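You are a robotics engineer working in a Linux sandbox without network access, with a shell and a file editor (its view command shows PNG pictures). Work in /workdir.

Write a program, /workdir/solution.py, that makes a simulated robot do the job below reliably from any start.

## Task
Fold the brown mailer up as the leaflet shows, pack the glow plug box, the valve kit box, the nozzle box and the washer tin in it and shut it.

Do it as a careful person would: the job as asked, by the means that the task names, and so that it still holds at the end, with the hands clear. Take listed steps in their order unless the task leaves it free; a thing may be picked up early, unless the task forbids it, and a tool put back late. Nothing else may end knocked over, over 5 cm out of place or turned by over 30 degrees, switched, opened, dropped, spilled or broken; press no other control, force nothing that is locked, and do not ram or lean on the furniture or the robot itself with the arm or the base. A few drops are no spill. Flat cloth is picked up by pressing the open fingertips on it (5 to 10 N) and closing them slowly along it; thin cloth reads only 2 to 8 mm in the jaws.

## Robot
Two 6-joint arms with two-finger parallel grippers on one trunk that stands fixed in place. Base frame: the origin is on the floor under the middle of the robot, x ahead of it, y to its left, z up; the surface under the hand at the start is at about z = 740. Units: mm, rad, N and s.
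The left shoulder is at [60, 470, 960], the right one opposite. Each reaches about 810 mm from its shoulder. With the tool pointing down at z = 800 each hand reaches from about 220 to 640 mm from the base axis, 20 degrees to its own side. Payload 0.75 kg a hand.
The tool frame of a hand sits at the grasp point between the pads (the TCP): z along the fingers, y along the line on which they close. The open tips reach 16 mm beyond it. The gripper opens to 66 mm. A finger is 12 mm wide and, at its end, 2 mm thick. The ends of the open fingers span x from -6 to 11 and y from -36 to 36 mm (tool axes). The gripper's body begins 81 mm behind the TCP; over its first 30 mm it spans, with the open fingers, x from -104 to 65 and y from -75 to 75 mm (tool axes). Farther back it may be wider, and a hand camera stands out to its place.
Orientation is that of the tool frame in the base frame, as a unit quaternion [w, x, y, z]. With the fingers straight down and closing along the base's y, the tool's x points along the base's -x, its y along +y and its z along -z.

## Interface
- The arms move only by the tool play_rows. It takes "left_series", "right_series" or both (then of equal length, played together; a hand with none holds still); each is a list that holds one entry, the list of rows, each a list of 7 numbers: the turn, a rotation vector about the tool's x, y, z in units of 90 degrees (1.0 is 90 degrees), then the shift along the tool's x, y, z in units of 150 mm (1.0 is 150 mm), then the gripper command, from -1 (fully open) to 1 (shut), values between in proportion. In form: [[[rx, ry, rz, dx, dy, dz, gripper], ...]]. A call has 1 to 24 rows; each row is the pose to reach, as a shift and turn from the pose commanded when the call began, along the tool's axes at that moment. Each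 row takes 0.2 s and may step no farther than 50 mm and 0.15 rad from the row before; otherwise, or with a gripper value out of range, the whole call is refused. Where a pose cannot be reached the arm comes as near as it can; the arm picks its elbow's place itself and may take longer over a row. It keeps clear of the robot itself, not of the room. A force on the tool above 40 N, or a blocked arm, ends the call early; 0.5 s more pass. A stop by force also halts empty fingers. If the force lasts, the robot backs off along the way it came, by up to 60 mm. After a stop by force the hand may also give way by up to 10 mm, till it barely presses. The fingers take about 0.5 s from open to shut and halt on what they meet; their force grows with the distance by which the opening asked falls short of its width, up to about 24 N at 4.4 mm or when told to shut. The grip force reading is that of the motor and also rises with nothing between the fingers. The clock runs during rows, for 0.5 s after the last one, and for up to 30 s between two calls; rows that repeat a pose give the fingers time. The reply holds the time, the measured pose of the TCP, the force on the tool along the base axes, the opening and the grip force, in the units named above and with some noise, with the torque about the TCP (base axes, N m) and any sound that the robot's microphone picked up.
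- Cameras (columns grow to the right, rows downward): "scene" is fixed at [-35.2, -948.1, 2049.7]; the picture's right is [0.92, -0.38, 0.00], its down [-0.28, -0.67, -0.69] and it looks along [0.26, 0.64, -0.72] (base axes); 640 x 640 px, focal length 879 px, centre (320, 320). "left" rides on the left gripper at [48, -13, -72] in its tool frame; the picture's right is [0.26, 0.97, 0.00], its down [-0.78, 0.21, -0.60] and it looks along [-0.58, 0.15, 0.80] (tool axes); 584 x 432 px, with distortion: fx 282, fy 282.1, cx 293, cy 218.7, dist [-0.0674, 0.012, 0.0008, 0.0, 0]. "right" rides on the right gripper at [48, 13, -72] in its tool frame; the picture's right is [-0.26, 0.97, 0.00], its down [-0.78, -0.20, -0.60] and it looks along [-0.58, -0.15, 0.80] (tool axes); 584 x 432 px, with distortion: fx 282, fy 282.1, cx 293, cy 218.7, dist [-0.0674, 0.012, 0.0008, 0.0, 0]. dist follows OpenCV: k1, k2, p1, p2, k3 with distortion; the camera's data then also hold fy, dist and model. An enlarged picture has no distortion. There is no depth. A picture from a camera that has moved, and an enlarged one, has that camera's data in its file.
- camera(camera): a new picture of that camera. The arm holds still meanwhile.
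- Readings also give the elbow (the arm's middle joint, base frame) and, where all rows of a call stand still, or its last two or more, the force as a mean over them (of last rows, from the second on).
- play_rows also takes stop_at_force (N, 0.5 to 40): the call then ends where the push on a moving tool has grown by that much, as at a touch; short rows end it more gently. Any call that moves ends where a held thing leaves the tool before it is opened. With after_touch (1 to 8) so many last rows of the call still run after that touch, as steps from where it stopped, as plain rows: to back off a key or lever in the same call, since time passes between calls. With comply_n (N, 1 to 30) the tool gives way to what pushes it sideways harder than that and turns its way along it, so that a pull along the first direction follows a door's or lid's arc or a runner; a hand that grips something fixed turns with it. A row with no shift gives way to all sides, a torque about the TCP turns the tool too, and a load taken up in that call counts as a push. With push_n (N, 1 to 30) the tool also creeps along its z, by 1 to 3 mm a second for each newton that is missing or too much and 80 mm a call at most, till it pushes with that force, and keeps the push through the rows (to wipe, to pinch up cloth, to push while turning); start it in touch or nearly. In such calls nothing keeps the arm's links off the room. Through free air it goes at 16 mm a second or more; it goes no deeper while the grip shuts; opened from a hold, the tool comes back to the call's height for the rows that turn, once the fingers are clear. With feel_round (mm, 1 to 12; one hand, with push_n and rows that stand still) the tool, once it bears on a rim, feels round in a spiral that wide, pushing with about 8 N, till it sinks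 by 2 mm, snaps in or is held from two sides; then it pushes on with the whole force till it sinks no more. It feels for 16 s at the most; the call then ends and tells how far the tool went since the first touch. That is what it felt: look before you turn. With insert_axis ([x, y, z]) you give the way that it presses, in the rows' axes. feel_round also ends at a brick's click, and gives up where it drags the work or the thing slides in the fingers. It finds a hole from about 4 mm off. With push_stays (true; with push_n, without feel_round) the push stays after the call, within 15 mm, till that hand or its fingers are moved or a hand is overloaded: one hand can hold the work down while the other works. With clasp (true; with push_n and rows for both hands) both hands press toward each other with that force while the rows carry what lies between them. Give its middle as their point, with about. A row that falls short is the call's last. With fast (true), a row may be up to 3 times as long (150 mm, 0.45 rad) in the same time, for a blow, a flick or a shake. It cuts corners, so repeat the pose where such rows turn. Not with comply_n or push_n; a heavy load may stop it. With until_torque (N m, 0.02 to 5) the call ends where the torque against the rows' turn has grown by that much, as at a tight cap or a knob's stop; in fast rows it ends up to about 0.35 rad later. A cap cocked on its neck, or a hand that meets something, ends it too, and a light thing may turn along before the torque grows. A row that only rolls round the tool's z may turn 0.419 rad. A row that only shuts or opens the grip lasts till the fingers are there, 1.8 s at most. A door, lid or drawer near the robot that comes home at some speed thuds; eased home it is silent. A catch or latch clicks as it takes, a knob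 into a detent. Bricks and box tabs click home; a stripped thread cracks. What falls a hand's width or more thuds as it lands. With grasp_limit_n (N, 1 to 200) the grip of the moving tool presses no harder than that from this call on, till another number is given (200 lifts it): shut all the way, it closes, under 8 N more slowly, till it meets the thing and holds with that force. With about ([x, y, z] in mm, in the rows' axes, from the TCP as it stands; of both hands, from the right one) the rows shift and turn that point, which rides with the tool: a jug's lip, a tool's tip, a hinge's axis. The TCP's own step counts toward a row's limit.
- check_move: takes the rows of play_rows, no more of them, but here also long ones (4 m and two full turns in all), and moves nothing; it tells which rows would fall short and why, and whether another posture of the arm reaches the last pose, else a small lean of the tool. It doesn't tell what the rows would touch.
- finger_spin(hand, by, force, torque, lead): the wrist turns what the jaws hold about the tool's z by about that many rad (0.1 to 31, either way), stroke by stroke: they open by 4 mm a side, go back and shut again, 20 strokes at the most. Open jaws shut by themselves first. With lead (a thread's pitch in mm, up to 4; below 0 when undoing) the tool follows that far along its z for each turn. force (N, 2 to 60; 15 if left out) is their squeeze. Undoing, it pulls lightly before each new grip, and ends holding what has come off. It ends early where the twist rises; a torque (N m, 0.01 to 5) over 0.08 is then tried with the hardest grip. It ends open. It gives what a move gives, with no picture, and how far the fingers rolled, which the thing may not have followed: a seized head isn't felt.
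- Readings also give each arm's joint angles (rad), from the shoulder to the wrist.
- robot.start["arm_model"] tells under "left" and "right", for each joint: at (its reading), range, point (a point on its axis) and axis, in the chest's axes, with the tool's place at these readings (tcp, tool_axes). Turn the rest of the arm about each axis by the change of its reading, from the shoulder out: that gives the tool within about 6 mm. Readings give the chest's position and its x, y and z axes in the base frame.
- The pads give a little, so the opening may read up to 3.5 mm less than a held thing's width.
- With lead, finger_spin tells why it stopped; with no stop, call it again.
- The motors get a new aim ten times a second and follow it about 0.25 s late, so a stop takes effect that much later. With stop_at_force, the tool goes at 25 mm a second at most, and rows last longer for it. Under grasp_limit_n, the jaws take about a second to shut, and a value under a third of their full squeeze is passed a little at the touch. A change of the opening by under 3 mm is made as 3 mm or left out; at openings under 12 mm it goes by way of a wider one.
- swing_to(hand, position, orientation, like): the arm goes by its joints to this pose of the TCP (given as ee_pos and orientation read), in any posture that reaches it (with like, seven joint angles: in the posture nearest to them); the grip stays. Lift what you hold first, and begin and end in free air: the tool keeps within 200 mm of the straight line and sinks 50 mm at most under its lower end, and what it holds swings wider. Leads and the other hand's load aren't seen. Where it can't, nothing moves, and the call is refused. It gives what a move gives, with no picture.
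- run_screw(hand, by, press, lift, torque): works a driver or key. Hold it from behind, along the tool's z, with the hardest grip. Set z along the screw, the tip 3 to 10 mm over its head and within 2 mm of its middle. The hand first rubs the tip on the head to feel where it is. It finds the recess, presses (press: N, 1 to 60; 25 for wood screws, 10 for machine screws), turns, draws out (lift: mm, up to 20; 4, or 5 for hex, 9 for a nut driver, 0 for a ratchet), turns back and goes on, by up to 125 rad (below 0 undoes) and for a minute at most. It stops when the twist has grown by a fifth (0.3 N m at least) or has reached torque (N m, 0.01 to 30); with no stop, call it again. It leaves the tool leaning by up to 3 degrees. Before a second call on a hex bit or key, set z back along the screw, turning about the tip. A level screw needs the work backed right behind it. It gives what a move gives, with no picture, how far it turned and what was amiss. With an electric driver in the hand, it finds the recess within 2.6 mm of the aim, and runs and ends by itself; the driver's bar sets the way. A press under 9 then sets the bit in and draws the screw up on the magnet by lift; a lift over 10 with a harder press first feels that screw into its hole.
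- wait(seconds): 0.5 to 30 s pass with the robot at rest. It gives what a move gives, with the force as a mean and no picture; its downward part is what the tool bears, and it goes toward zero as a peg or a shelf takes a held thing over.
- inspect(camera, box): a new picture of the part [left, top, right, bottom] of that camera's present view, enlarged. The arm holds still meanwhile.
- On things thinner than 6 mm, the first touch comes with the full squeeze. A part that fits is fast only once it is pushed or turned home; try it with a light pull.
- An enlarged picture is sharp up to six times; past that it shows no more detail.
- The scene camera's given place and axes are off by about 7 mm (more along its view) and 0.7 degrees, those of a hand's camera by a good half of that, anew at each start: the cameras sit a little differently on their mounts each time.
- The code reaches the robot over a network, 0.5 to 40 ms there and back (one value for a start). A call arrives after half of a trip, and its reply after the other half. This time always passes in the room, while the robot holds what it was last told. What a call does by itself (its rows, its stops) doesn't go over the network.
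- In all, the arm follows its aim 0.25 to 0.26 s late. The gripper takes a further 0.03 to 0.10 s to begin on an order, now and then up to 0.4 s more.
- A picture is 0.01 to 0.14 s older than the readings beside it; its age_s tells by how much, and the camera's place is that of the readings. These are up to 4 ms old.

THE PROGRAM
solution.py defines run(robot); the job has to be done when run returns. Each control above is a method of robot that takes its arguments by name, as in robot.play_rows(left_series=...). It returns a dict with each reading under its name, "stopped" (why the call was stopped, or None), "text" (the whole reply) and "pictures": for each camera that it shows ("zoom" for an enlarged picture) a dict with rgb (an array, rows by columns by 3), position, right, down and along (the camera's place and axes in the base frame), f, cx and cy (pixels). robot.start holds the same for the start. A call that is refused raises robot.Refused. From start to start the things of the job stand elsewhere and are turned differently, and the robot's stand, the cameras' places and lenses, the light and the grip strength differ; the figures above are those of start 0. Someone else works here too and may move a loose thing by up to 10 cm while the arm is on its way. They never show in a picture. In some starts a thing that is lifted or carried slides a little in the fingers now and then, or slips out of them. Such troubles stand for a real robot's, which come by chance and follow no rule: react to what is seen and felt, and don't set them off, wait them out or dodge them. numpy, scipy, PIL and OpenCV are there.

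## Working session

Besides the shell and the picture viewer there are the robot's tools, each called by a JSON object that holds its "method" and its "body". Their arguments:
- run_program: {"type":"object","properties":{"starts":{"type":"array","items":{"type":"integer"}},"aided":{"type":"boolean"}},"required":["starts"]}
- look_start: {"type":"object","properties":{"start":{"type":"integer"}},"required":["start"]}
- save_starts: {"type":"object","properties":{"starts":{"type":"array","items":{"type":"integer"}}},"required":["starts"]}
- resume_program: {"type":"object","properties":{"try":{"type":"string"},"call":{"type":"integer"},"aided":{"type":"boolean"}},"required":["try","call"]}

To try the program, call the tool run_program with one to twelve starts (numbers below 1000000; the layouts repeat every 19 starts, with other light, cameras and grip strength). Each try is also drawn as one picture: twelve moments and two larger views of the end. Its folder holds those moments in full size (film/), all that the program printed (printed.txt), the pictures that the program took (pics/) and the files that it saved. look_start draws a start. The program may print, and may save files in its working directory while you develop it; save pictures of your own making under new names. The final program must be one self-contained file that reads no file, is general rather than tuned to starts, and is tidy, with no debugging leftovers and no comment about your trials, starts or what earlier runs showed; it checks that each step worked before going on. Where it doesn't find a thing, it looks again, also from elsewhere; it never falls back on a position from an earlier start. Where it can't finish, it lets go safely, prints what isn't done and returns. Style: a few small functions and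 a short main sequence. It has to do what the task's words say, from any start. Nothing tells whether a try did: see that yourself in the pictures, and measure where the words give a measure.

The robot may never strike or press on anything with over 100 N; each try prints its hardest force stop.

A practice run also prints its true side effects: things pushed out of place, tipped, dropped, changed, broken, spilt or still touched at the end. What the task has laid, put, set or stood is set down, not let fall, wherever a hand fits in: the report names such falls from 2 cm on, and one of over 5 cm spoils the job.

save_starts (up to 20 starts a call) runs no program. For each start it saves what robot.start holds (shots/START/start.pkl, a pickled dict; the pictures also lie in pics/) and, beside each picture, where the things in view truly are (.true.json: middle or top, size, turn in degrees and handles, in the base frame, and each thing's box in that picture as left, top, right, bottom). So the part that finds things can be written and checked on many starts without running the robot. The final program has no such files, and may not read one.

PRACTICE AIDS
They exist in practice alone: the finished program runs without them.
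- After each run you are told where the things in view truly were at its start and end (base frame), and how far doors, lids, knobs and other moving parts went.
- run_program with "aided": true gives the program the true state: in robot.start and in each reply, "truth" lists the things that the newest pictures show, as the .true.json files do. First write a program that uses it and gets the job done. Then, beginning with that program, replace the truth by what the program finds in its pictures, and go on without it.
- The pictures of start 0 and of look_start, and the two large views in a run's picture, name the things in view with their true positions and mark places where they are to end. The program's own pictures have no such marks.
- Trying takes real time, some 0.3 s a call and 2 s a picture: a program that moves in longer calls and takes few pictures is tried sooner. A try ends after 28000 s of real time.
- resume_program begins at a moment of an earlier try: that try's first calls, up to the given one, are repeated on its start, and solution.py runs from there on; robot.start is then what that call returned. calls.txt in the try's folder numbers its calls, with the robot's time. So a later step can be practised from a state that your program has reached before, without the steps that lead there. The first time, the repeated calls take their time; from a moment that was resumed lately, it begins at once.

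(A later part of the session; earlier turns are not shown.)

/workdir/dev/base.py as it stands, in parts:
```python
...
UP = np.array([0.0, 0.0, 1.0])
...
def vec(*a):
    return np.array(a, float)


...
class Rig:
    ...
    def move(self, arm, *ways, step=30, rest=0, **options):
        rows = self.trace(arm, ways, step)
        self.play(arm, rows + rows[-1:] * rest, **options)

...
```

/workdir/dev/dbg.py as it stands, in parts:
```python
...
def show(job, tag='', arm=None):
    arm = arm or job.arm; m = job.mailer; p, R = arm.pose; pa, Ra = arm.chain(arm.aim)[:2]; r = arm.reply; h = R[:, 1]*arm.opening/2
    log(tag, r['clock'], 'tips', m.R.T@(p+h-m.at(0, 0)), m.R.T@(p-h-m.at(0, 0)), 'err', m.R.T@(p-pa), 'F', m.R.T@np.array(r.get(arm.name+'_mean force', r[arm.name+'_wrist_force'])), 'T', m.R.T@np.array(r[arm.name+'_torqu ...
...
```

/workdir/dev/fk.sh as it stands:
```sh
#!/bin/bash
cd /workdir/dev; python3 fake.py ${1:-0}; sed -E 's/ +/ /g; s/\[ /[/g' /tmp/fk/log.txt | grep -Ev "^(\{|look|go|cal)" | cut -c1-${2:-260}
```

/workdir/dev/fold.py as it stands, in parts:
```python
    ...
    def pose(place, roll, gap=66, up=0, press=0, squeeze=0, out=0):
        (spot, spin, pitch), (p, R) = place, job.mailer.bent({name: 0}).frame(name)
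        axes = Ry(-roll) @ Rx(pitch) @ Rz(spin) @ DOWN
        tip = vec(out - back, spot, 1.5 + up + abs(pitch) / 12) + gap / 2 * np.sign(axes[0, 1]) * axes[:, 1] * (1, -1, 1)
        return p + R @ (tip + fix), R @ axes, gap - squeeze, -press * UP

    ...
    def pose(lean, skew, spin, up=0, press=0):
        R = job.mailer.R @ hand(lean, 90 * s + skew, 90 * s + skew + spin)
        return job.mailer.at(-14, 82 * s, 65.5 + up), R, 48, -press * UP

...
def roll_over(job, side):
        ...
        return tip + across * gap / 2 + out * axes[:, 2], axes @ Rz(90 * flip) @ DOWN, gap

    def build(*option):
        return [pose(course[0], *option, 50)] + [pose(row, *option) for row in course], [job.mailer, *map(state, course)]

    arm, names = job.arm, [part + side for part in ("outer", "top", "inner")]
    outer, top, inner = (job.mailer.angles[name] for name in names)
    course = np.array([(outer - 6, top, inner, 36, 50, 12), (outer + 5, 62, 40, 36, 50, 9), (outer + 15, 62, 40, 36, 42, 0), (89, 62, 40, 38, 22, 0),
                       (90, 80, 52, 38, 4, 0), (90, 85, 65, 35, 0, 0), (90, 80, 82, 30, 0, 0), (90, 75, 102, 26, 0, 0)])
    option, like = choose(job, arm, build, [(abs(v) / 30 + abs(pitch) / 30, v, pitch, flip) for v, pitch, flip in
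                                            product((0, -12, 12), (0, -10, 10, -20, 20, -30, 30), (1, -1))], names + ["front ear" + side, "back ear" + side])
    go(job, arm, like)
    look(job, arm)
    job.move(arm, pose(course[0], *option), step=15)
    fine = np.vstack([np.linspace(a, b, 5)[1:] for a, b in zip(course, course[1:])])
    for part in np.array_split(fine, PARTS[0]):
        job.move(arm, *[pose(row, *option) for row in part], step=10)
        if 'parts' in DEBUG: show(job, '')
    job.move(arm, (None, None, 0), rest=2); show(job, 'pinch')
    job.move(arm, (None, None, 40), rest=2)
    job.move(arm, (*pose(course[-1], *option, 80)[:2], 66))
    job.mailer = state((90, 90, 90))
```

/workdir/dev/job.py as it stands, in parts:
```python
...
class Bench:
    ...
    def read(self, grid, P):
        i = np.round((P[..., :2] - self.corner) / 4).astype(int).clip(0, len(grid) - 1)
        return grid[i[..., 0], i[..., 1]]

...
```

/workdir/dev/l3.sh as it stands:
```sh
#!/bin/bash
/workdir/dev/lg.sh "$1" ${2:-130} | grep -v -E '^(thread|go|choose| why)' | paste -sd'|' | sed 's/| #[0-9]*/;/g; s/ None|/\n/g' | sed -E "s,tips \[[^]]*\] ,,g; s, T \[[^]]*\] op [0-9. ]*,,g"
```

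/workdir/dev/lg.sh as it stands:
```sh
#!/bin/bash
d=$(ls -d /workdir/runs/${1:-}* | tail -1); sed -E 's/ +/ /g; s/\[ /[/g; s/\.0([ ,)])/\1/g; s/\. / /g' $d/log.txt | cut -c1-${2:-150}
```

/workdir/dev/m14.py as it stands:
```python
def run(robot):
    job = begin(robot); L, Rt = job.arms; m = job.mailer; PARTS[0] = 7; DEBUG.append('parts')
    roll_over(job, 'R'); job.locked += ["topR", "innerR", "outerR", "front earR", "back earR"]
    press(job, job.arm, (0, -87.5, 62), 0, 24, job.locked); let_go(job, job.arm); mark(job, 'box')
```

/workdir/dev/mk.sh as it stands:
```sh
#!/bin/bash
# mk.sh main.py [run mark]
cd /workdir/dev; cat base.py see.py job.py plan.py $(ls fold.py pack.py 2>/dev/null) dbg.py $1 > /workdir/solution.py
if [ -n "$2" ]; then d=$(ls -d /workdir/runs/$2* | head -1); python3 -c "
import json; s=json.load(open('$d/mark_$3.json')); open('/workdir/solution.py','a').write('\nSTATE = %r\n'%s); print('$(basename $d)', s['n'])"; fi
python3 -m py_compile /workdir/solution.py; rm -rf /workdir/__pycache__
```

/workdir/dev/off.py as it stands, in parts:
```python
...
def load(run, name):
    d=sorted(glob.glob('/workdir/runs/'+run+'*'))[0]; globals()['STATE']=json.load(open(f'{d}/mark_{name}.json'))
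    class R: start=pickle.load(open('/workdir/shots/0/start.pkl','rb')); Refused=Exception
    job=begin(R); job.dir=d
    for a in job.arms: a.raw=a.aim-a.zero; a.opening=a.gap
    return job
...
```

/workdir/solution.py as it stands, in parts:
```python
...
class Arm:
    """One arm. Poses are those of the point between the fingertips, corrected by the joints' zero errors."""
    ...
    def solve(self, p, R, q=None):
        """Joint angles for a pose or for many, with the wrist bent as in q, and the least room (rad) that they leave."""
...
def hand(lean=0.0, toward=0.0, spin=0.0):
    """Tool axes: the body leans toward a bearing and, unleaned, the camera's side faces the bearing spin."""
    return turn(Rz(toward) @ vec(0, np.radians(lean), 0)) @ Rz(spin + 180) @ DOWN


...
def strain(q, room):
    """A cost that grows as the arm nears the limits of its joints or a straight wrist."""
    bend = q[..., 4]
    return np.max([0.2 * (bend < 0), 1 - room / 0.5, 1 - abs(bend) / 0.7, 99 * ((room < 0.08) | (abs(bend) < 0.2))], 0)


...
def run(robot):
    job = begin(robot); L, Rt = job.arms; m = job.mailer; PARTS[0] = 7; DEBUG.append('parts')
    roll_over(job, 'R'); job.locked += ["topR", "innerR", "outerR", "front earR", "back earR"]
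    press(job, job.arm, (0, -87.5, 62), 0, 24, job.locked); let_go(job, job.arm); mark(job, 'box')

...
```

View /workdir/pics/m.png

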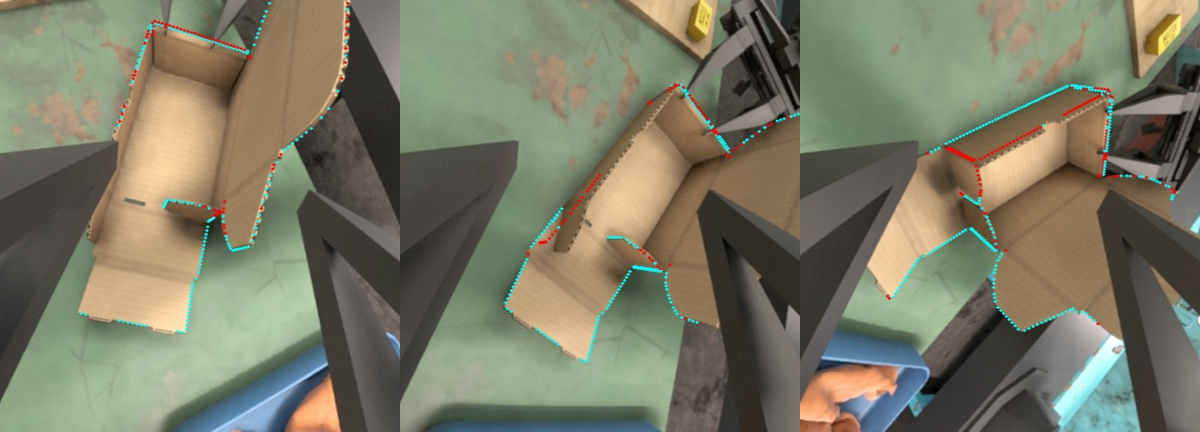

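{"method": "resume_program", "body": {"try": "073_start0", "call": 430, "aided": true}}

```text
start 0: the program ran to its end; ended at 969 s after 20 calls; force stops 0; side effects: mailer left roll is still touched; picture: runs/074_start0/film.png
truly, at the start (base frame, mm): brown mailer middle [368.0, 226.0, 741.0], turned -86.0 degrees; glow plug box middle [544.0, -130.0, 762.0], turned -83.0 degrees; brown mailer inside top [372.0, 227.0, 743.0], turned -86.0 degrees; valve kit box middle [478.0, -105.0, 761.0], turned -83.0 degrees; nozzle box middle [362.0, -106.0, 762.0], turned -89.0 degrees; washer tin middle [418.0, -182.0, 761.0], turned -86.0 degrees; spares board middle [452.0, -137.0, 746.0], turned -86.0 degrees; blue cloth middle [396.0, -345.0, 758.0], its own corners [[513.0, -305.0, 751.0], [476.0, -386.0, 741.0], [299.0, -335.0, 741.0], [396.0, -254.0, 748.0]], 26% lying open; brown mailer right front ear middle [294.0, 108.0, 741.0], turned to -0.0 degrees (shut 90.0, open 0.0); brown mailer right outer wall middle [376.0, 104.0, 741.0], turned to -0.0 degrees (shut 90.0, open 0.0); brown mailer right wall top middle [378.0, 72.0, 741.0], turned to 0.0 degrees (shut 90.0, open 0.0); brown mailer front wall middle [285.0, 221.0, 741.0], turned to 0.0 degrees (shut 90.0, open 0.0); brown mailer right inner wall middle [380.0, 40.0, 741.0], turned to 0.0 degrees (shut 90.0, open 0.0); brown mailer right back ear middle [456.0, 118.0, 741.0], turned to 0.0 degrees (shut 90.0, open 0.0); brown mailer back wall middle [451.0, 232.0, 741.0], turned to -0.0 degrees (shut 90.0, open 0.0); brown mailer left front ear middle [279.0, 335.0, 741.0], turned to -0.0 degrees (shut 90.0, open 0.0)
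truly, at the end (base frame, mm): brown mailer middle [378.0, 176.0, 742.0], turned 70.0 degrees; glow plug box middle [544.0, -130.0, 762.0], turned -83.0 degrees; brown mailer inside top [374.0, 177.0, 743.0], turned 70.0 degrees; valve kit box middle [478.0, -105.0, 761.0], turned -83.0 degrees; nozzle box middle [362.0, -106.0, 762.0], turned -89.0 degrees; washer tin middle [418.0, -182.0, 761.0], turned -86.0 degrees; brown mailer left wall top middle [348.0, 91.0, 799.0], turned to 95.0 degrees (shut 90.0, open 0.0); brown mailer left outer wall middle [346.0, 88.0, 771.0], turned to 89.6 degrees (shut 90.0, open 0.0); brown mailer left lid wing middle [288.0, 98.0, 852.0], turned to -1.2 degrees (shut 90.0, open 0.0); brown mailer right lid wing middle [358.0, 292.0, 853.0], turned to 0.0 degrees (shut 90.0, open 0.0); brown mailer right inner wall middle [415.0, 282.0, 811.0], turned to 37.0 degrees (shut 90.0, open 0.0); brown mailer front wall middle [428.0, 158.0, 770.0], turned to 91.1 degrees (shut 90.0, open 0.0); brown mailer tuck flap middle [320.0, 196.0, 930.0], turned to -0.1 degrees (shut 90.0, open 0.0); brown mailer lid middle [324.0, 195.0, 852.0], turned to -1.0 degrees (shut 90.0, open 0.0); brown mailer back wall middle [326.0, 194.0, 771.0], turned to 88.6 degrees (shut 90.0, open 0.0); brown mailer right wall top middle [422.0, 301.0, 787.0], turned to 51.3 degrees (shut 90.0, open 0.0)
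truly, parts that move: brown mailer right front ear turns from 90 (shut) to 0 (open) degrees: -0 at the start, -0.8 to 162 on the way, 89 at the end; brown mailer right outer wall turns from 90 (shut) to 0 (open) degrees: -0 at the start, -0.1 to 90.5 on the way, 38.6 at the end; brown mailer right wall top turns from 90 (shut) to 0 (open) degrees: 0 at the start, -0.5 to 95.8 on the way, 51.3 at the end; brown mailer front wall turns from 90 (shut) to 0 (open) degrees: 0 at the start, 0 to 91.3 on the way, 91.1 at the end; brown mailer right inner wall turns from 90 (shut) to 0 (open) degrees: 0 at the start, 0 to 72.1 on the way, 37 at the end; brown mailer right back ear turns from 90 (shut) to 0 (open) degrees: 0 at the start, -0.9 to 161.7 on the way, 90.4 at the end; brown mailer back wall turns from 90 (shut) to 0 (open) degrees: -0 at the start, -0 to 88.6 on the way, 88.6 at the end; brown mailer left front ear turns from 90 (shut) to 0 (open) degrees: -0 at the start, -0 to 89.8 on the way, 89.5 at the end
```

```bash
cd /workdir/dev; ./lg.sh "" 140 | grep -Ev '^(go|thread|choose)' | sed -E 's/ T \[[^]]*\]//'
```

```text
 #431 LWT=95 LOW=90 RIW=22 FW=91 BW=89 RWT=43 x=378 y=176 z=742 yaw=160
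@432
 #433 ROW=45
 #434 LIW=85 LFE=90 LBE=90
look 0.52 80 [-0.5 0.2 -0.9] -0.2
 #435 RFE=93 RBE=93
 #436 RIW=38 RWT=58 ROW=55
 948.6 tips [-0.1 -131.6 32.1] [0 -97.4 73.1] err [-0 -0.9 2.1] F [-0.8 -1.8 3.6] op 53.4 0.1
 #437 ROW=65
 949.9 tips [0.3 -117.4 41.6] [0.2 -84.5 71.6] err [0.3 0 1.1] F [-7.8 -2.4 -4 ] op 44.5 0.3
 #438 RIW=41 RWT=62 ROW=88
 951.2 tips [-2 -95.6 41 ] [-2.1 -51.5 59.1] err [-2 -0.8 1.9] F [-5.4 -1 -2.3] op 47.7 1.0
 #439 RIW=51 RWT=80
 953 tips [-1.7 -94.4 36.3] [-1.7 -56.9 39 ] err [-1.6 0.1 2.5] F [7.2 -1.5 3 ] op 37.6 0.0
 #440 RIW=59 RWT=90
 954.4 tips [-1.7 -94.4 34.2] [-1.6 -68 34.3] err [-1.6 -0.3 3.6] F [5.5 -2.3 4.4] op 26.4 0.6
 #441 RIW=65 RWT=96 RFE=89 RBE=90
 955.7 tips [-0.9 -94.2 34.4] [-0.9 -75.6 34.4] err [-0.9 0.1 1.7] F [-9.2 2.5 -4.4] op 18.6 4.7
 #442 RIW=71 RWT=92
 957 tips [-0.9 -93.5 36.2] [-0.8 -76.6 36.2] err [-0.8 3.9 0.7] F [-9.5 3 -1.7] op 16.9 21.9
pinch 958.1 tips [-0.8 -93.5 36.5] [-0.8 -76.9 36.5] err [-0.6 3.7 1 ] F [-9.2 3.3 -4.7] op 16.7 21.8
 #444 RIW=58 RWT=85
 #445 RIW=37 RWT=51
@445
look 0.3 42 [-0.7 1.4 -0.1] -0.2
 #448 RIW=48 RWT=68 ROW=39
 #449 RIW=51 RWT=72
 #450 RIW=37 RWT=51
== mark box 450 969.2
```

```bash
cd /workdir/dev; for r in 062 063 064; do echo == $r; ./lg.sh $r 140 | grep -Ev '^(go|thread|choose|look| why)' | sed -E 's/ T \[[^]]*\]//; s/tips \[[^]]*\]//' | tail -19 | paste -sd'|' | sed 's/| #[0-9]*/;/g'; done;  ls -l --time-style=full-iso ../runs/074*/ | awk '{print $7,$9}' | cut -c1-8,19- | paste -sd' '
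```

```text
== 062
 #278 LIW=21 LWT=44 LFE=87 LOW=45 x=399 y=201 z=742 yaw=-30; LBE=90; LIW=39 LWT=60 LOW=55| 617.9  [-12.8 93.7 72.7] err [-0.6 0.7 1.9] F [1.6 1.8 2.4] op 53.4 0.1; LOW=64| 619.5  [-12.5 82.1 70.9] err [-0.6 1.1 1.1] F [5.4 3.9 -5.3] op 44.8 0.0; LIW=42 LOW=87| 621  [-12.1 53 58.9] err [-0.3 2.4 1.8] F [5 3.8 -3.3] op 47.9 0.4; LIW=78 LWT=54| 623  [-10.1 59.8 40.7] err [1.6 1.9 4.1] F [0.7 2.2 0.8] op 36.3 3.5; LIW=105 LWT=45| 625.1  [-9.7 70.6 34.9] err [2.1 -0 10.3] F [-6.1 -0.1 24 ] op 24.9 11.3; LIW=110| 626.6  [-9.8 72.6 33.8] err [2.2 -4.2 12 ] F [-11.8 -3 26.4] op 22.8 20.0|pinch 627.7  [-9.7 72.7 33.6] err [2.2 -4.2 11.7] F [-11.5 -2.4 26.8] op 22.6 19.1|down 629.2  [-9.4 73.6 32.7] err [2.3 -4 10.8] F [-8.9 -1.2 33.6] op 21.3 21.0; LIW=104; LIW=64 LOW=51 LBE=84|== mark so 296 None
== 063
 #172 FW=85 BW=81 x=390 y=194 z=742 yaw=5|sweep 366.2  [-61.7 0 43.7] err [0.1 0.1 0.8] F [-3.5 6.1 1.5] op 0 16.8; FW=106|sweep 367.3  [-45.5 -2.1 39.4] err [-2.7 -2 0.4] F [-4.6 5.5 2.1] op 0 16.7; FW=129|sweep 368.5  [-31.4 -3.3 31 ] err [-2.1 -3.2 1.5] F [-5.5 4.9 4.4] op 0 16.8; RFE=-3 FW=138 LFE=-3|sweep 369.6  [-26.4 -3.3 26.5] err [-1.9 -3.2 2.6] F [-5.2 3.9 9.7] op 0 16.8; RFE=-9 FW=142 LFE=-9|sweep 370.7  [-24 -3.3 23.7] err [-3.2 -3.2 6.1] F [-8.6 7.1 19.8] op 0 16.8; RFE=-18 FW=146 LFE=-18|sweep 371.9  [-22.5 -3.6 21.3] err [-3.3 -3.5 7.5] F [-10.1 7.7 24.7] op 0 17.2; RFE=-27 FW=149 LFE=-27|sweep 373  [-21.1 -3.6 19.4] err [-3.1 -3.5 8.8] F [-12.2 13.1 33.7] op 0 17.1| TXT 190 374.1 ['stopped in row 2 (left hand): the force on the tool passed its limit at 40 N (the readings are from after the stop); the co; RFE=-31 LFE=-31 x=394|sweep 374.1  [-19.2 -4 20.9] err [0 0 0.] F [-0.9 1.3 4.8] op 0 0.0; RFE=-28 LFE=-28; RFE=-14 FW=88 LFE=-14 x=404 yaw=1
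== 064
 #302 LBE=90; LIW=39 LWT=61 LOW=56| 673.9  [-13.3 97.2 72.4] err [-1.2 0.5 1.7] F [0.3 1.5 4 ] op 52.6 0.4; LOW=63| 675.4  [-13.1 86 72 ] err [-1.1 1.4 1.8] F [4.5 3.6 -5.8] op 43.9 0.2; LIW=42 LWT=64 LOW=87| 676.9  [-10.7 54.1 58.6] err [1.2 3.2 1.6] F [4.5 3.9 -2.5] op 47.1 0.7; LIW=59 LWT=77 LOW=90| 678.4  [-10.7 60 38.3] err [1 1.8 1.8] F [4 2.4 -1.1] op 35.5 0.7; LIW=77 LWT=84| 680  [-10.6 73.7 26.5] err [1.3 1.7 1.9] F [0 1.4 5.9] op 22.2 1.9; LIW=89 LWT=79| 681.7  [-10.8 79.3 26.2] err [1.1 -0.7 4.4] F [-5.5 -0.6 8.5] op 16.3 23.7; LIW=94 LWT=76|pinch 682.8  [-10.8 79.7 26.3] err [1 -0.7 4.5] F [-6.1 -0.6 9.2] op 15.6 24.0; LIW=107|down 684.8  [-10.9 86.1 24.9] err [0.8 2.1 3 ] F [0.7 0 20 ] op 8.4 23.4; LWT=73|== mark so 315 None
  00:00:00 calls.txt 02:11:26 film 00:00:00 film.png 02:10:26 log.txt 02:08:58 mark_432.json 02:10:00 mark_445.json 02:10:26 mark_box.json 02:09:12 ov_434.jpg 02:10:08 ov_447.jpg 02:10:08 pics 02:00:41 printed.txt 02:00:40 solution.py
```

```bash
cd /workdir/dev; python3 - <<'E'
s=open('fold.py').read()
s=s.replace("(90, 85, 65, 35, 0, 0), (90, 80, 82, 30, 0, 0), (90, 75, 102, 26, 0, 0)])","(90, 88, 62, 38, -4, 0), (90, 85, 80, 36, -4, 0), (90, 78, 99, 35, 0, 0)])")
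s=s.replace("""    job.move(arm, (None, None, 0), rest=2); show(job, 'pinch')
""","""    for roll, force in ((0, 0), (8, 5), (16, 5), (0, 5), (0, 20), (-10, 10), (16, 10), (0, 10)):
        job.move(arm, (*pose(course[-1] + vec(0, 0, 0, 0, roll, 0), *option)[:2], 0, -force * UP), step=5, rest=1); show(job, 'pinch %d %d' % (roll, force))
    job.move(arm, (None, None, 0, 0 * UP))
""")
open('fold.py','w').write(s)
E
sed -i 's/PARTS\[0\] = 7; DEBUG.append(.parts.)/PARTS[0] = 2/' m14.py; ./mk.sh m14.py 073 430; ./fk.sh 0 100 | head -1
```

```text
073_start0 430
ok 0 19 calls 2 pics 36 s
```

{"method": "resume_program", "body": {"try": "073_start0", "call": 430, "aided": true}}

```text
start 0: the program ran to its end; ended at 980 s after 23 calls; force stops 0; side effects: mailer left roll is still touched; picture: runs/075_start0/film.png
truly, at the start (base frame, mm): brown mailer middle [368.0, 226.0, 741.0], turned -86.0 degrees; glow plug box middle [544.0, -130.0, 762.0], turned -83.0 degrees; brown mailer inside top [372.0, 227.0, 743.0], turned -86.0 degrees; valve kit box middle [478.0, -105.0, 761.0], turned -83.0 degrees; nozzle box middle [362.0, -106.0, 762.0], turned -89.0 degrees; washer tin middle [418.0, -182.0, 761.0], turned -86.0 degrees; spares board middle [452.0, -137.0, 746.0], turned -86.0 degrees; blue cloth middle [396.0, -345.0, 758.0], its own corners [[513.0, -305.0, 751.0], [476.0, -386.0, 741.0], [299.0, -335.0, 741.0], [396.0, -254.0, 748.0]], 26% lying open; brown mailer right front ear middle [294.0, 108.0, 741.0], turned to -0.0 degrees (shut 90.0, open 0.0); brown mailer right outer wall middle [376.0, 104.0, 741.0], turned to -0.0 degrees (shut 90.0, open 0.0); brown mailer right wall top middle [378.0, 72.0, 741.0], turned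 to 0.0 degrees (shut 90.0, open 0.0); brown mailer front wall middle [285.0, 221.0, 741.0], turned to 0.0 degrees (shut 90.0, open 0.0); brown mailer right inner wall middle [380.0, 40.0, 741.0], turned to 0.0 degrees (shut 90.0, open 0.0); brown mailer right back ear middle [456.0, 118.0, 741.0], turned to 0.0 degrees (shut 90.0, open 0.0); brown mailer back wall middle [451.0, 232.0, 741.0], turned to -0.0 degrees (shut 90.0, open 0.0); brown mailer left front ear middle [279.0, 335.0, 741.0], turned to -0.0 degrees (shut 90.0, open 0.0)
truly, at the end (base frame, mm): brown mailer middle [377.0, 176.0, 742.0], turned 71.0 degrees; glow plug box middle [544.0, -130.0, 762.0], turned -83.0 degrees; brown mailer inside top [374.0, 177.0, 743.0], turned 71.0 degrees; valve kit box middle [478.0, -105.0, 761.0], turned -83.0 degrees; nozzle box middle [362.0, -106.0, 762.0], turned -89.0 degrees; washer tin middle [418.0, -182.0, 761.0], turned -86.0 degrees; brown mailer left wall top middle [348.0, 91.0, 799.0], turned to 94.9 degrees (shut 90.0, open 0.0); brown mailer left outer wall middle [346.0, 87.0, 771.0], turned to 89.7 degrees (shut 90.0, open 0.0); brown mailer left lid wing middle [290.0, 97.0, 853.0], turned to -1.2 degrees (shut 90.0, open 0.0); brown mailer right lid wing middle [359.0, 291.0, 853.0], turned to 0.0 degrees (shut 90.0, open 0.0); brown mailer front wall middle [428.0, 158.0, 770.0], turned to 90.6 degrees (shut 90.0, open 0.0); brown mailer right wall top middle [407.0, 261.0, 800.0], turned to 80.6 degrees (shut 90.0, open 0.0); brown mailer tuck flap middle [323.0, 195.0, 930.0], turned to -0.1 degrees (shut 90.0, open 0.0); brown mailer lid middle [325.0, 194.0, 852.0], turned to -0.8 degrees (shut 90.0, open 0.0); brown mailer back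 wall middle [326.0, 194.0, 771.0], turned to 89.4 degrees (shut 90.0, open 0.0); brown mailer right inner wall middle [406.0, 257.0, 772.0], turned to 98.6 degrees (shut 90.0, open 0.0)
truly, parts that move: brown mailer right front ear turns from 90 (shut) to 0 (open) degrees: -0 at the start, -0 to 92.8 on the way, 89.5 at the end; brown mailer right outer wall turns from 90 (shut) to 0 (open) degrees: -0 at the start, -0 to 90.4 on the way, 89.6 at the end; brown mailer right wall top turns from 90 (shut) to 0 (open) degrees: 0 at the start, 0 to 84.2 on the way, 80.6 at the end; brown mailer front wall turns from 90 (shut) to 0 (open) degrees: 0 at the start, 0 to 91.1 on the way, 90.6 at the end; brown mailer right inner wall turns from 90 (shut) to 0 (open) degrees: 0 at the start, 0 to 111.2 on the way, 98.6 at the end; brown mailer right back ear turns from 90 (shut) to 0 (open) degrees: 0 at the start, 0 to 92.6 on the way, 89.5 at the end; brown mailer back wall turns from 90 (shut) to 0 (open) degrees: -0 at the start, -0 to 89.4 on the way, 89.4 at the end; brown mailer left front ear turns from 90 (shut) to 0 (open) degrees: -0 at the start, -0 to 89.5 on the way, 89.5 at the end
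```

```bash
cd /workdir/dev; ./lg.sh "" 160 | grep -Ev '^(go|thread|choose)' | sed -E 's/ T \[[^]]*\]//; s/tips \[[^]]*\]//' | paste -sd'|' | sed 's/| #[0-9]*/;/g'
```

```text
 #431 LWT=95 LOW=90 RIW=22 FW=91 BW=89 RWT=43 x=378 y=176 z=742 yaw=160|@432; ROW=45; LIW=85 LFE=90 LBE=90|look 0.56 79 [0.1 1 0.8] -0.2; RFE=93 RBE=93; RIW=44 RWT=69 ROW=90; RIW=82 RWT=84 RFE=90|pinch 0 0 955.5  [-14.3 -78.9 31.2] err [-2.2 1.7 5 ] F [-6.6 2 0.3] op 16 18.2; RIW=110 RWT=69 RBE=90|pinch 8 5 957.3  [-14.5 -84.1 32.4] err [-2.4 -0.6 6.3] F [-5.5 1 7.5] op 10.3 20.1; RWT=62|pinch 16 5 958.6  [-14.6 -81.4 33.5] err [-2.6 0.7 7.1] F [2.1 0.7 15.1] op 13.7 24.2; RIW=106 RWT=74|pinch 0 5 960.5  [-14.7 -85.6 29.9] err [-2.7 -1.3 3.7] F [9.5 -2.7 9.7] op 8.7 16.2; RWT=77|pinch 0 20 961.6  [-14.9 -85.6 29.3] err [-2.8 -1.2 3.2] F [0.6 -1.3 18.7] op 8.7 16.3| TXT 443 963.1 ['heard: click, click'] None; RIW=100 RWT=80|pinch -10 10 963.1  [-14.6 -85.4 28.1] err [-2.5 -1.8 1.8] F [4.6 -2.4 7.7] op 10.3 19.6|pinch 16 10 965.6  [-14.8 -80.6 28.8] err [-2.7 1.2 2.5] F [-3.9 2.2 11.9] op 14.2 24.5|pinch 0 10 967.6  [-13.1 -85.6 25.2] err [-1 -1.3 -0.9] F [5.9 -1.1 5.6] op 8.7 16.1|@448|look 0.53 73 [-0.4 -1.5 -1.4] 0.5|== mark box 453 979.6
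```

```bash
cd /workdir/dev; cat > t9.py <<'E'
import pickle,json
exec(open('/workdir/solution.py').read().split('def run(')[0])
st=pickle.load(open('/workdir/shots/0/start.pkl','rb')); A=Arm('right',st); print(A.links, A.limits.T)
for lean in (0,10,20,30,45,62):
    R=hand(lean,180,0+180); rs=[r for r in range(200,900,5) if strain(*A.solve(vec(60+r,-470,755),R))<0.7]; print(lean,min(rs),max(rs),end=' | ')
print()
for n in range(19):
    T={t['name']:t for t in json.load(open(f'/workdir/shots/{n}/pics/000_scene.true.json'))['things']}
    d=lambda t,s:int(np.hypot(t['centre'][0]-60,t['centre'][1]-470*s))
    print(n,[(d(T[k],-1),d(T[k],1)) for k in ('glow plug box','valve kit box','nozzle box','washer tin') if k in T], T['spares board']['centre'][:2],T['spares board']['yaw'], T['spares board'].get('size') if n==0 else '')
ims=[cv2.imread(f'/workdir/shots/{n}/pics/000_right.png')[:330] for n in (0,1,2,3,5,6,9,10,11)]
cv2.imwrite('/workdir/pics/m.png',cv2.resize(np.vstack([np.hstack(ims[i:i+3]) for i in (0,3,6)]),None,fx=.7,fy=.7,interpolation=cv2.INTER_AREA))
E
python3 t9.py
```

```text
(np.float64(305.88602452547576), np.float64(299.9550966427686), np.float64(0.19593148782175476)) [[-3.1 -1.8  0.  -3.1 -1.8 -3.1]
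 [ 3.1  1.2  3.1  3.1  2.2  3.1]]
0 200 575 | 10 260 610 | 20 405 645 | 30 535 675 | 45 690 705 | Traceback (most recent call last):
  File "/workdir/dev/t9.py", line 5, in <module>
    R=hand(lean,180,0+180); rs=[r for r in range(200,900,5) if strain(*A.solve(vec(60+r,-470,755),R))<0.7]; print(lean,min(rs),max(rs),end=' | ')
                                                                                                                       ~~~^^^^
ValueError: min() iterable argument is empty
```

View /workdir/pics/m.png

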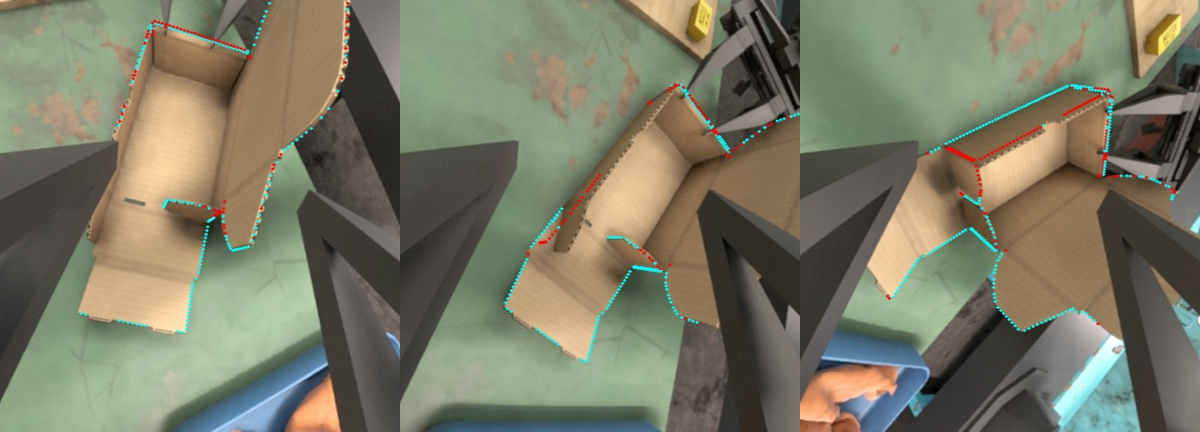

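```bash
cd /workdir/dev; sed -i 's/for lean in (0,10,20,30,45,62)/for lean in (0,)/' t9.py; python3 t9.py | tail -19 | tr -d ',' 
```

```text
(np.float64(305.88602452547576) np.float64(299.9550966427686) np.float64(0.19593148782175476)) [[-3.1 -1.8  0.  -3.1 -1.8 -3.1]
 [ 3.1  1.2  3.1  3.1  2.2  3.1]]
0 200 575 | 
0 [(591 770) (554 710) (472 650) (459 743)] [452.0 -137.0] -86.0 [170.0 260.0 12.0]
1 [(514 834) (481 771) (408 701) (384 795)] [423.0 -220.0] -96.0 
2 [(627 757) (590 697) (506 635) (495 728)] [473.0 -106.0] -84.0 
3 [(658 785) (612 727) (516 672) (521 765)] [513.0 -118.0] -78.0 
4 [(687 703) (648 644) (562 585) (554 677)] [483.0 -32.0] -77.0 
5 [(286 799) (318 853) (418 916) (414 822)] [379.0 -306.0] 84.0 
6 [(425 671) (462 715) (564 760) (556 667)] [422.0 -122.0] 104.0 Traceback (most recent call last):
  File "/workdir/dev/t9.py", line 10, in <module>
    print(n,[(d(T[k],-1),d(T[k],1)) for k in ('glow plug box','valve kit box','nozzle box','washer tin') if k in T], T['spares board']['centre'][:2],T['spares board']['yaw'], T['spares board'].get('size') if n==0 else '')
                                                                                                                     ~^^^^^^^^^^^^^^^^
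KeyError: 'spares board'
```

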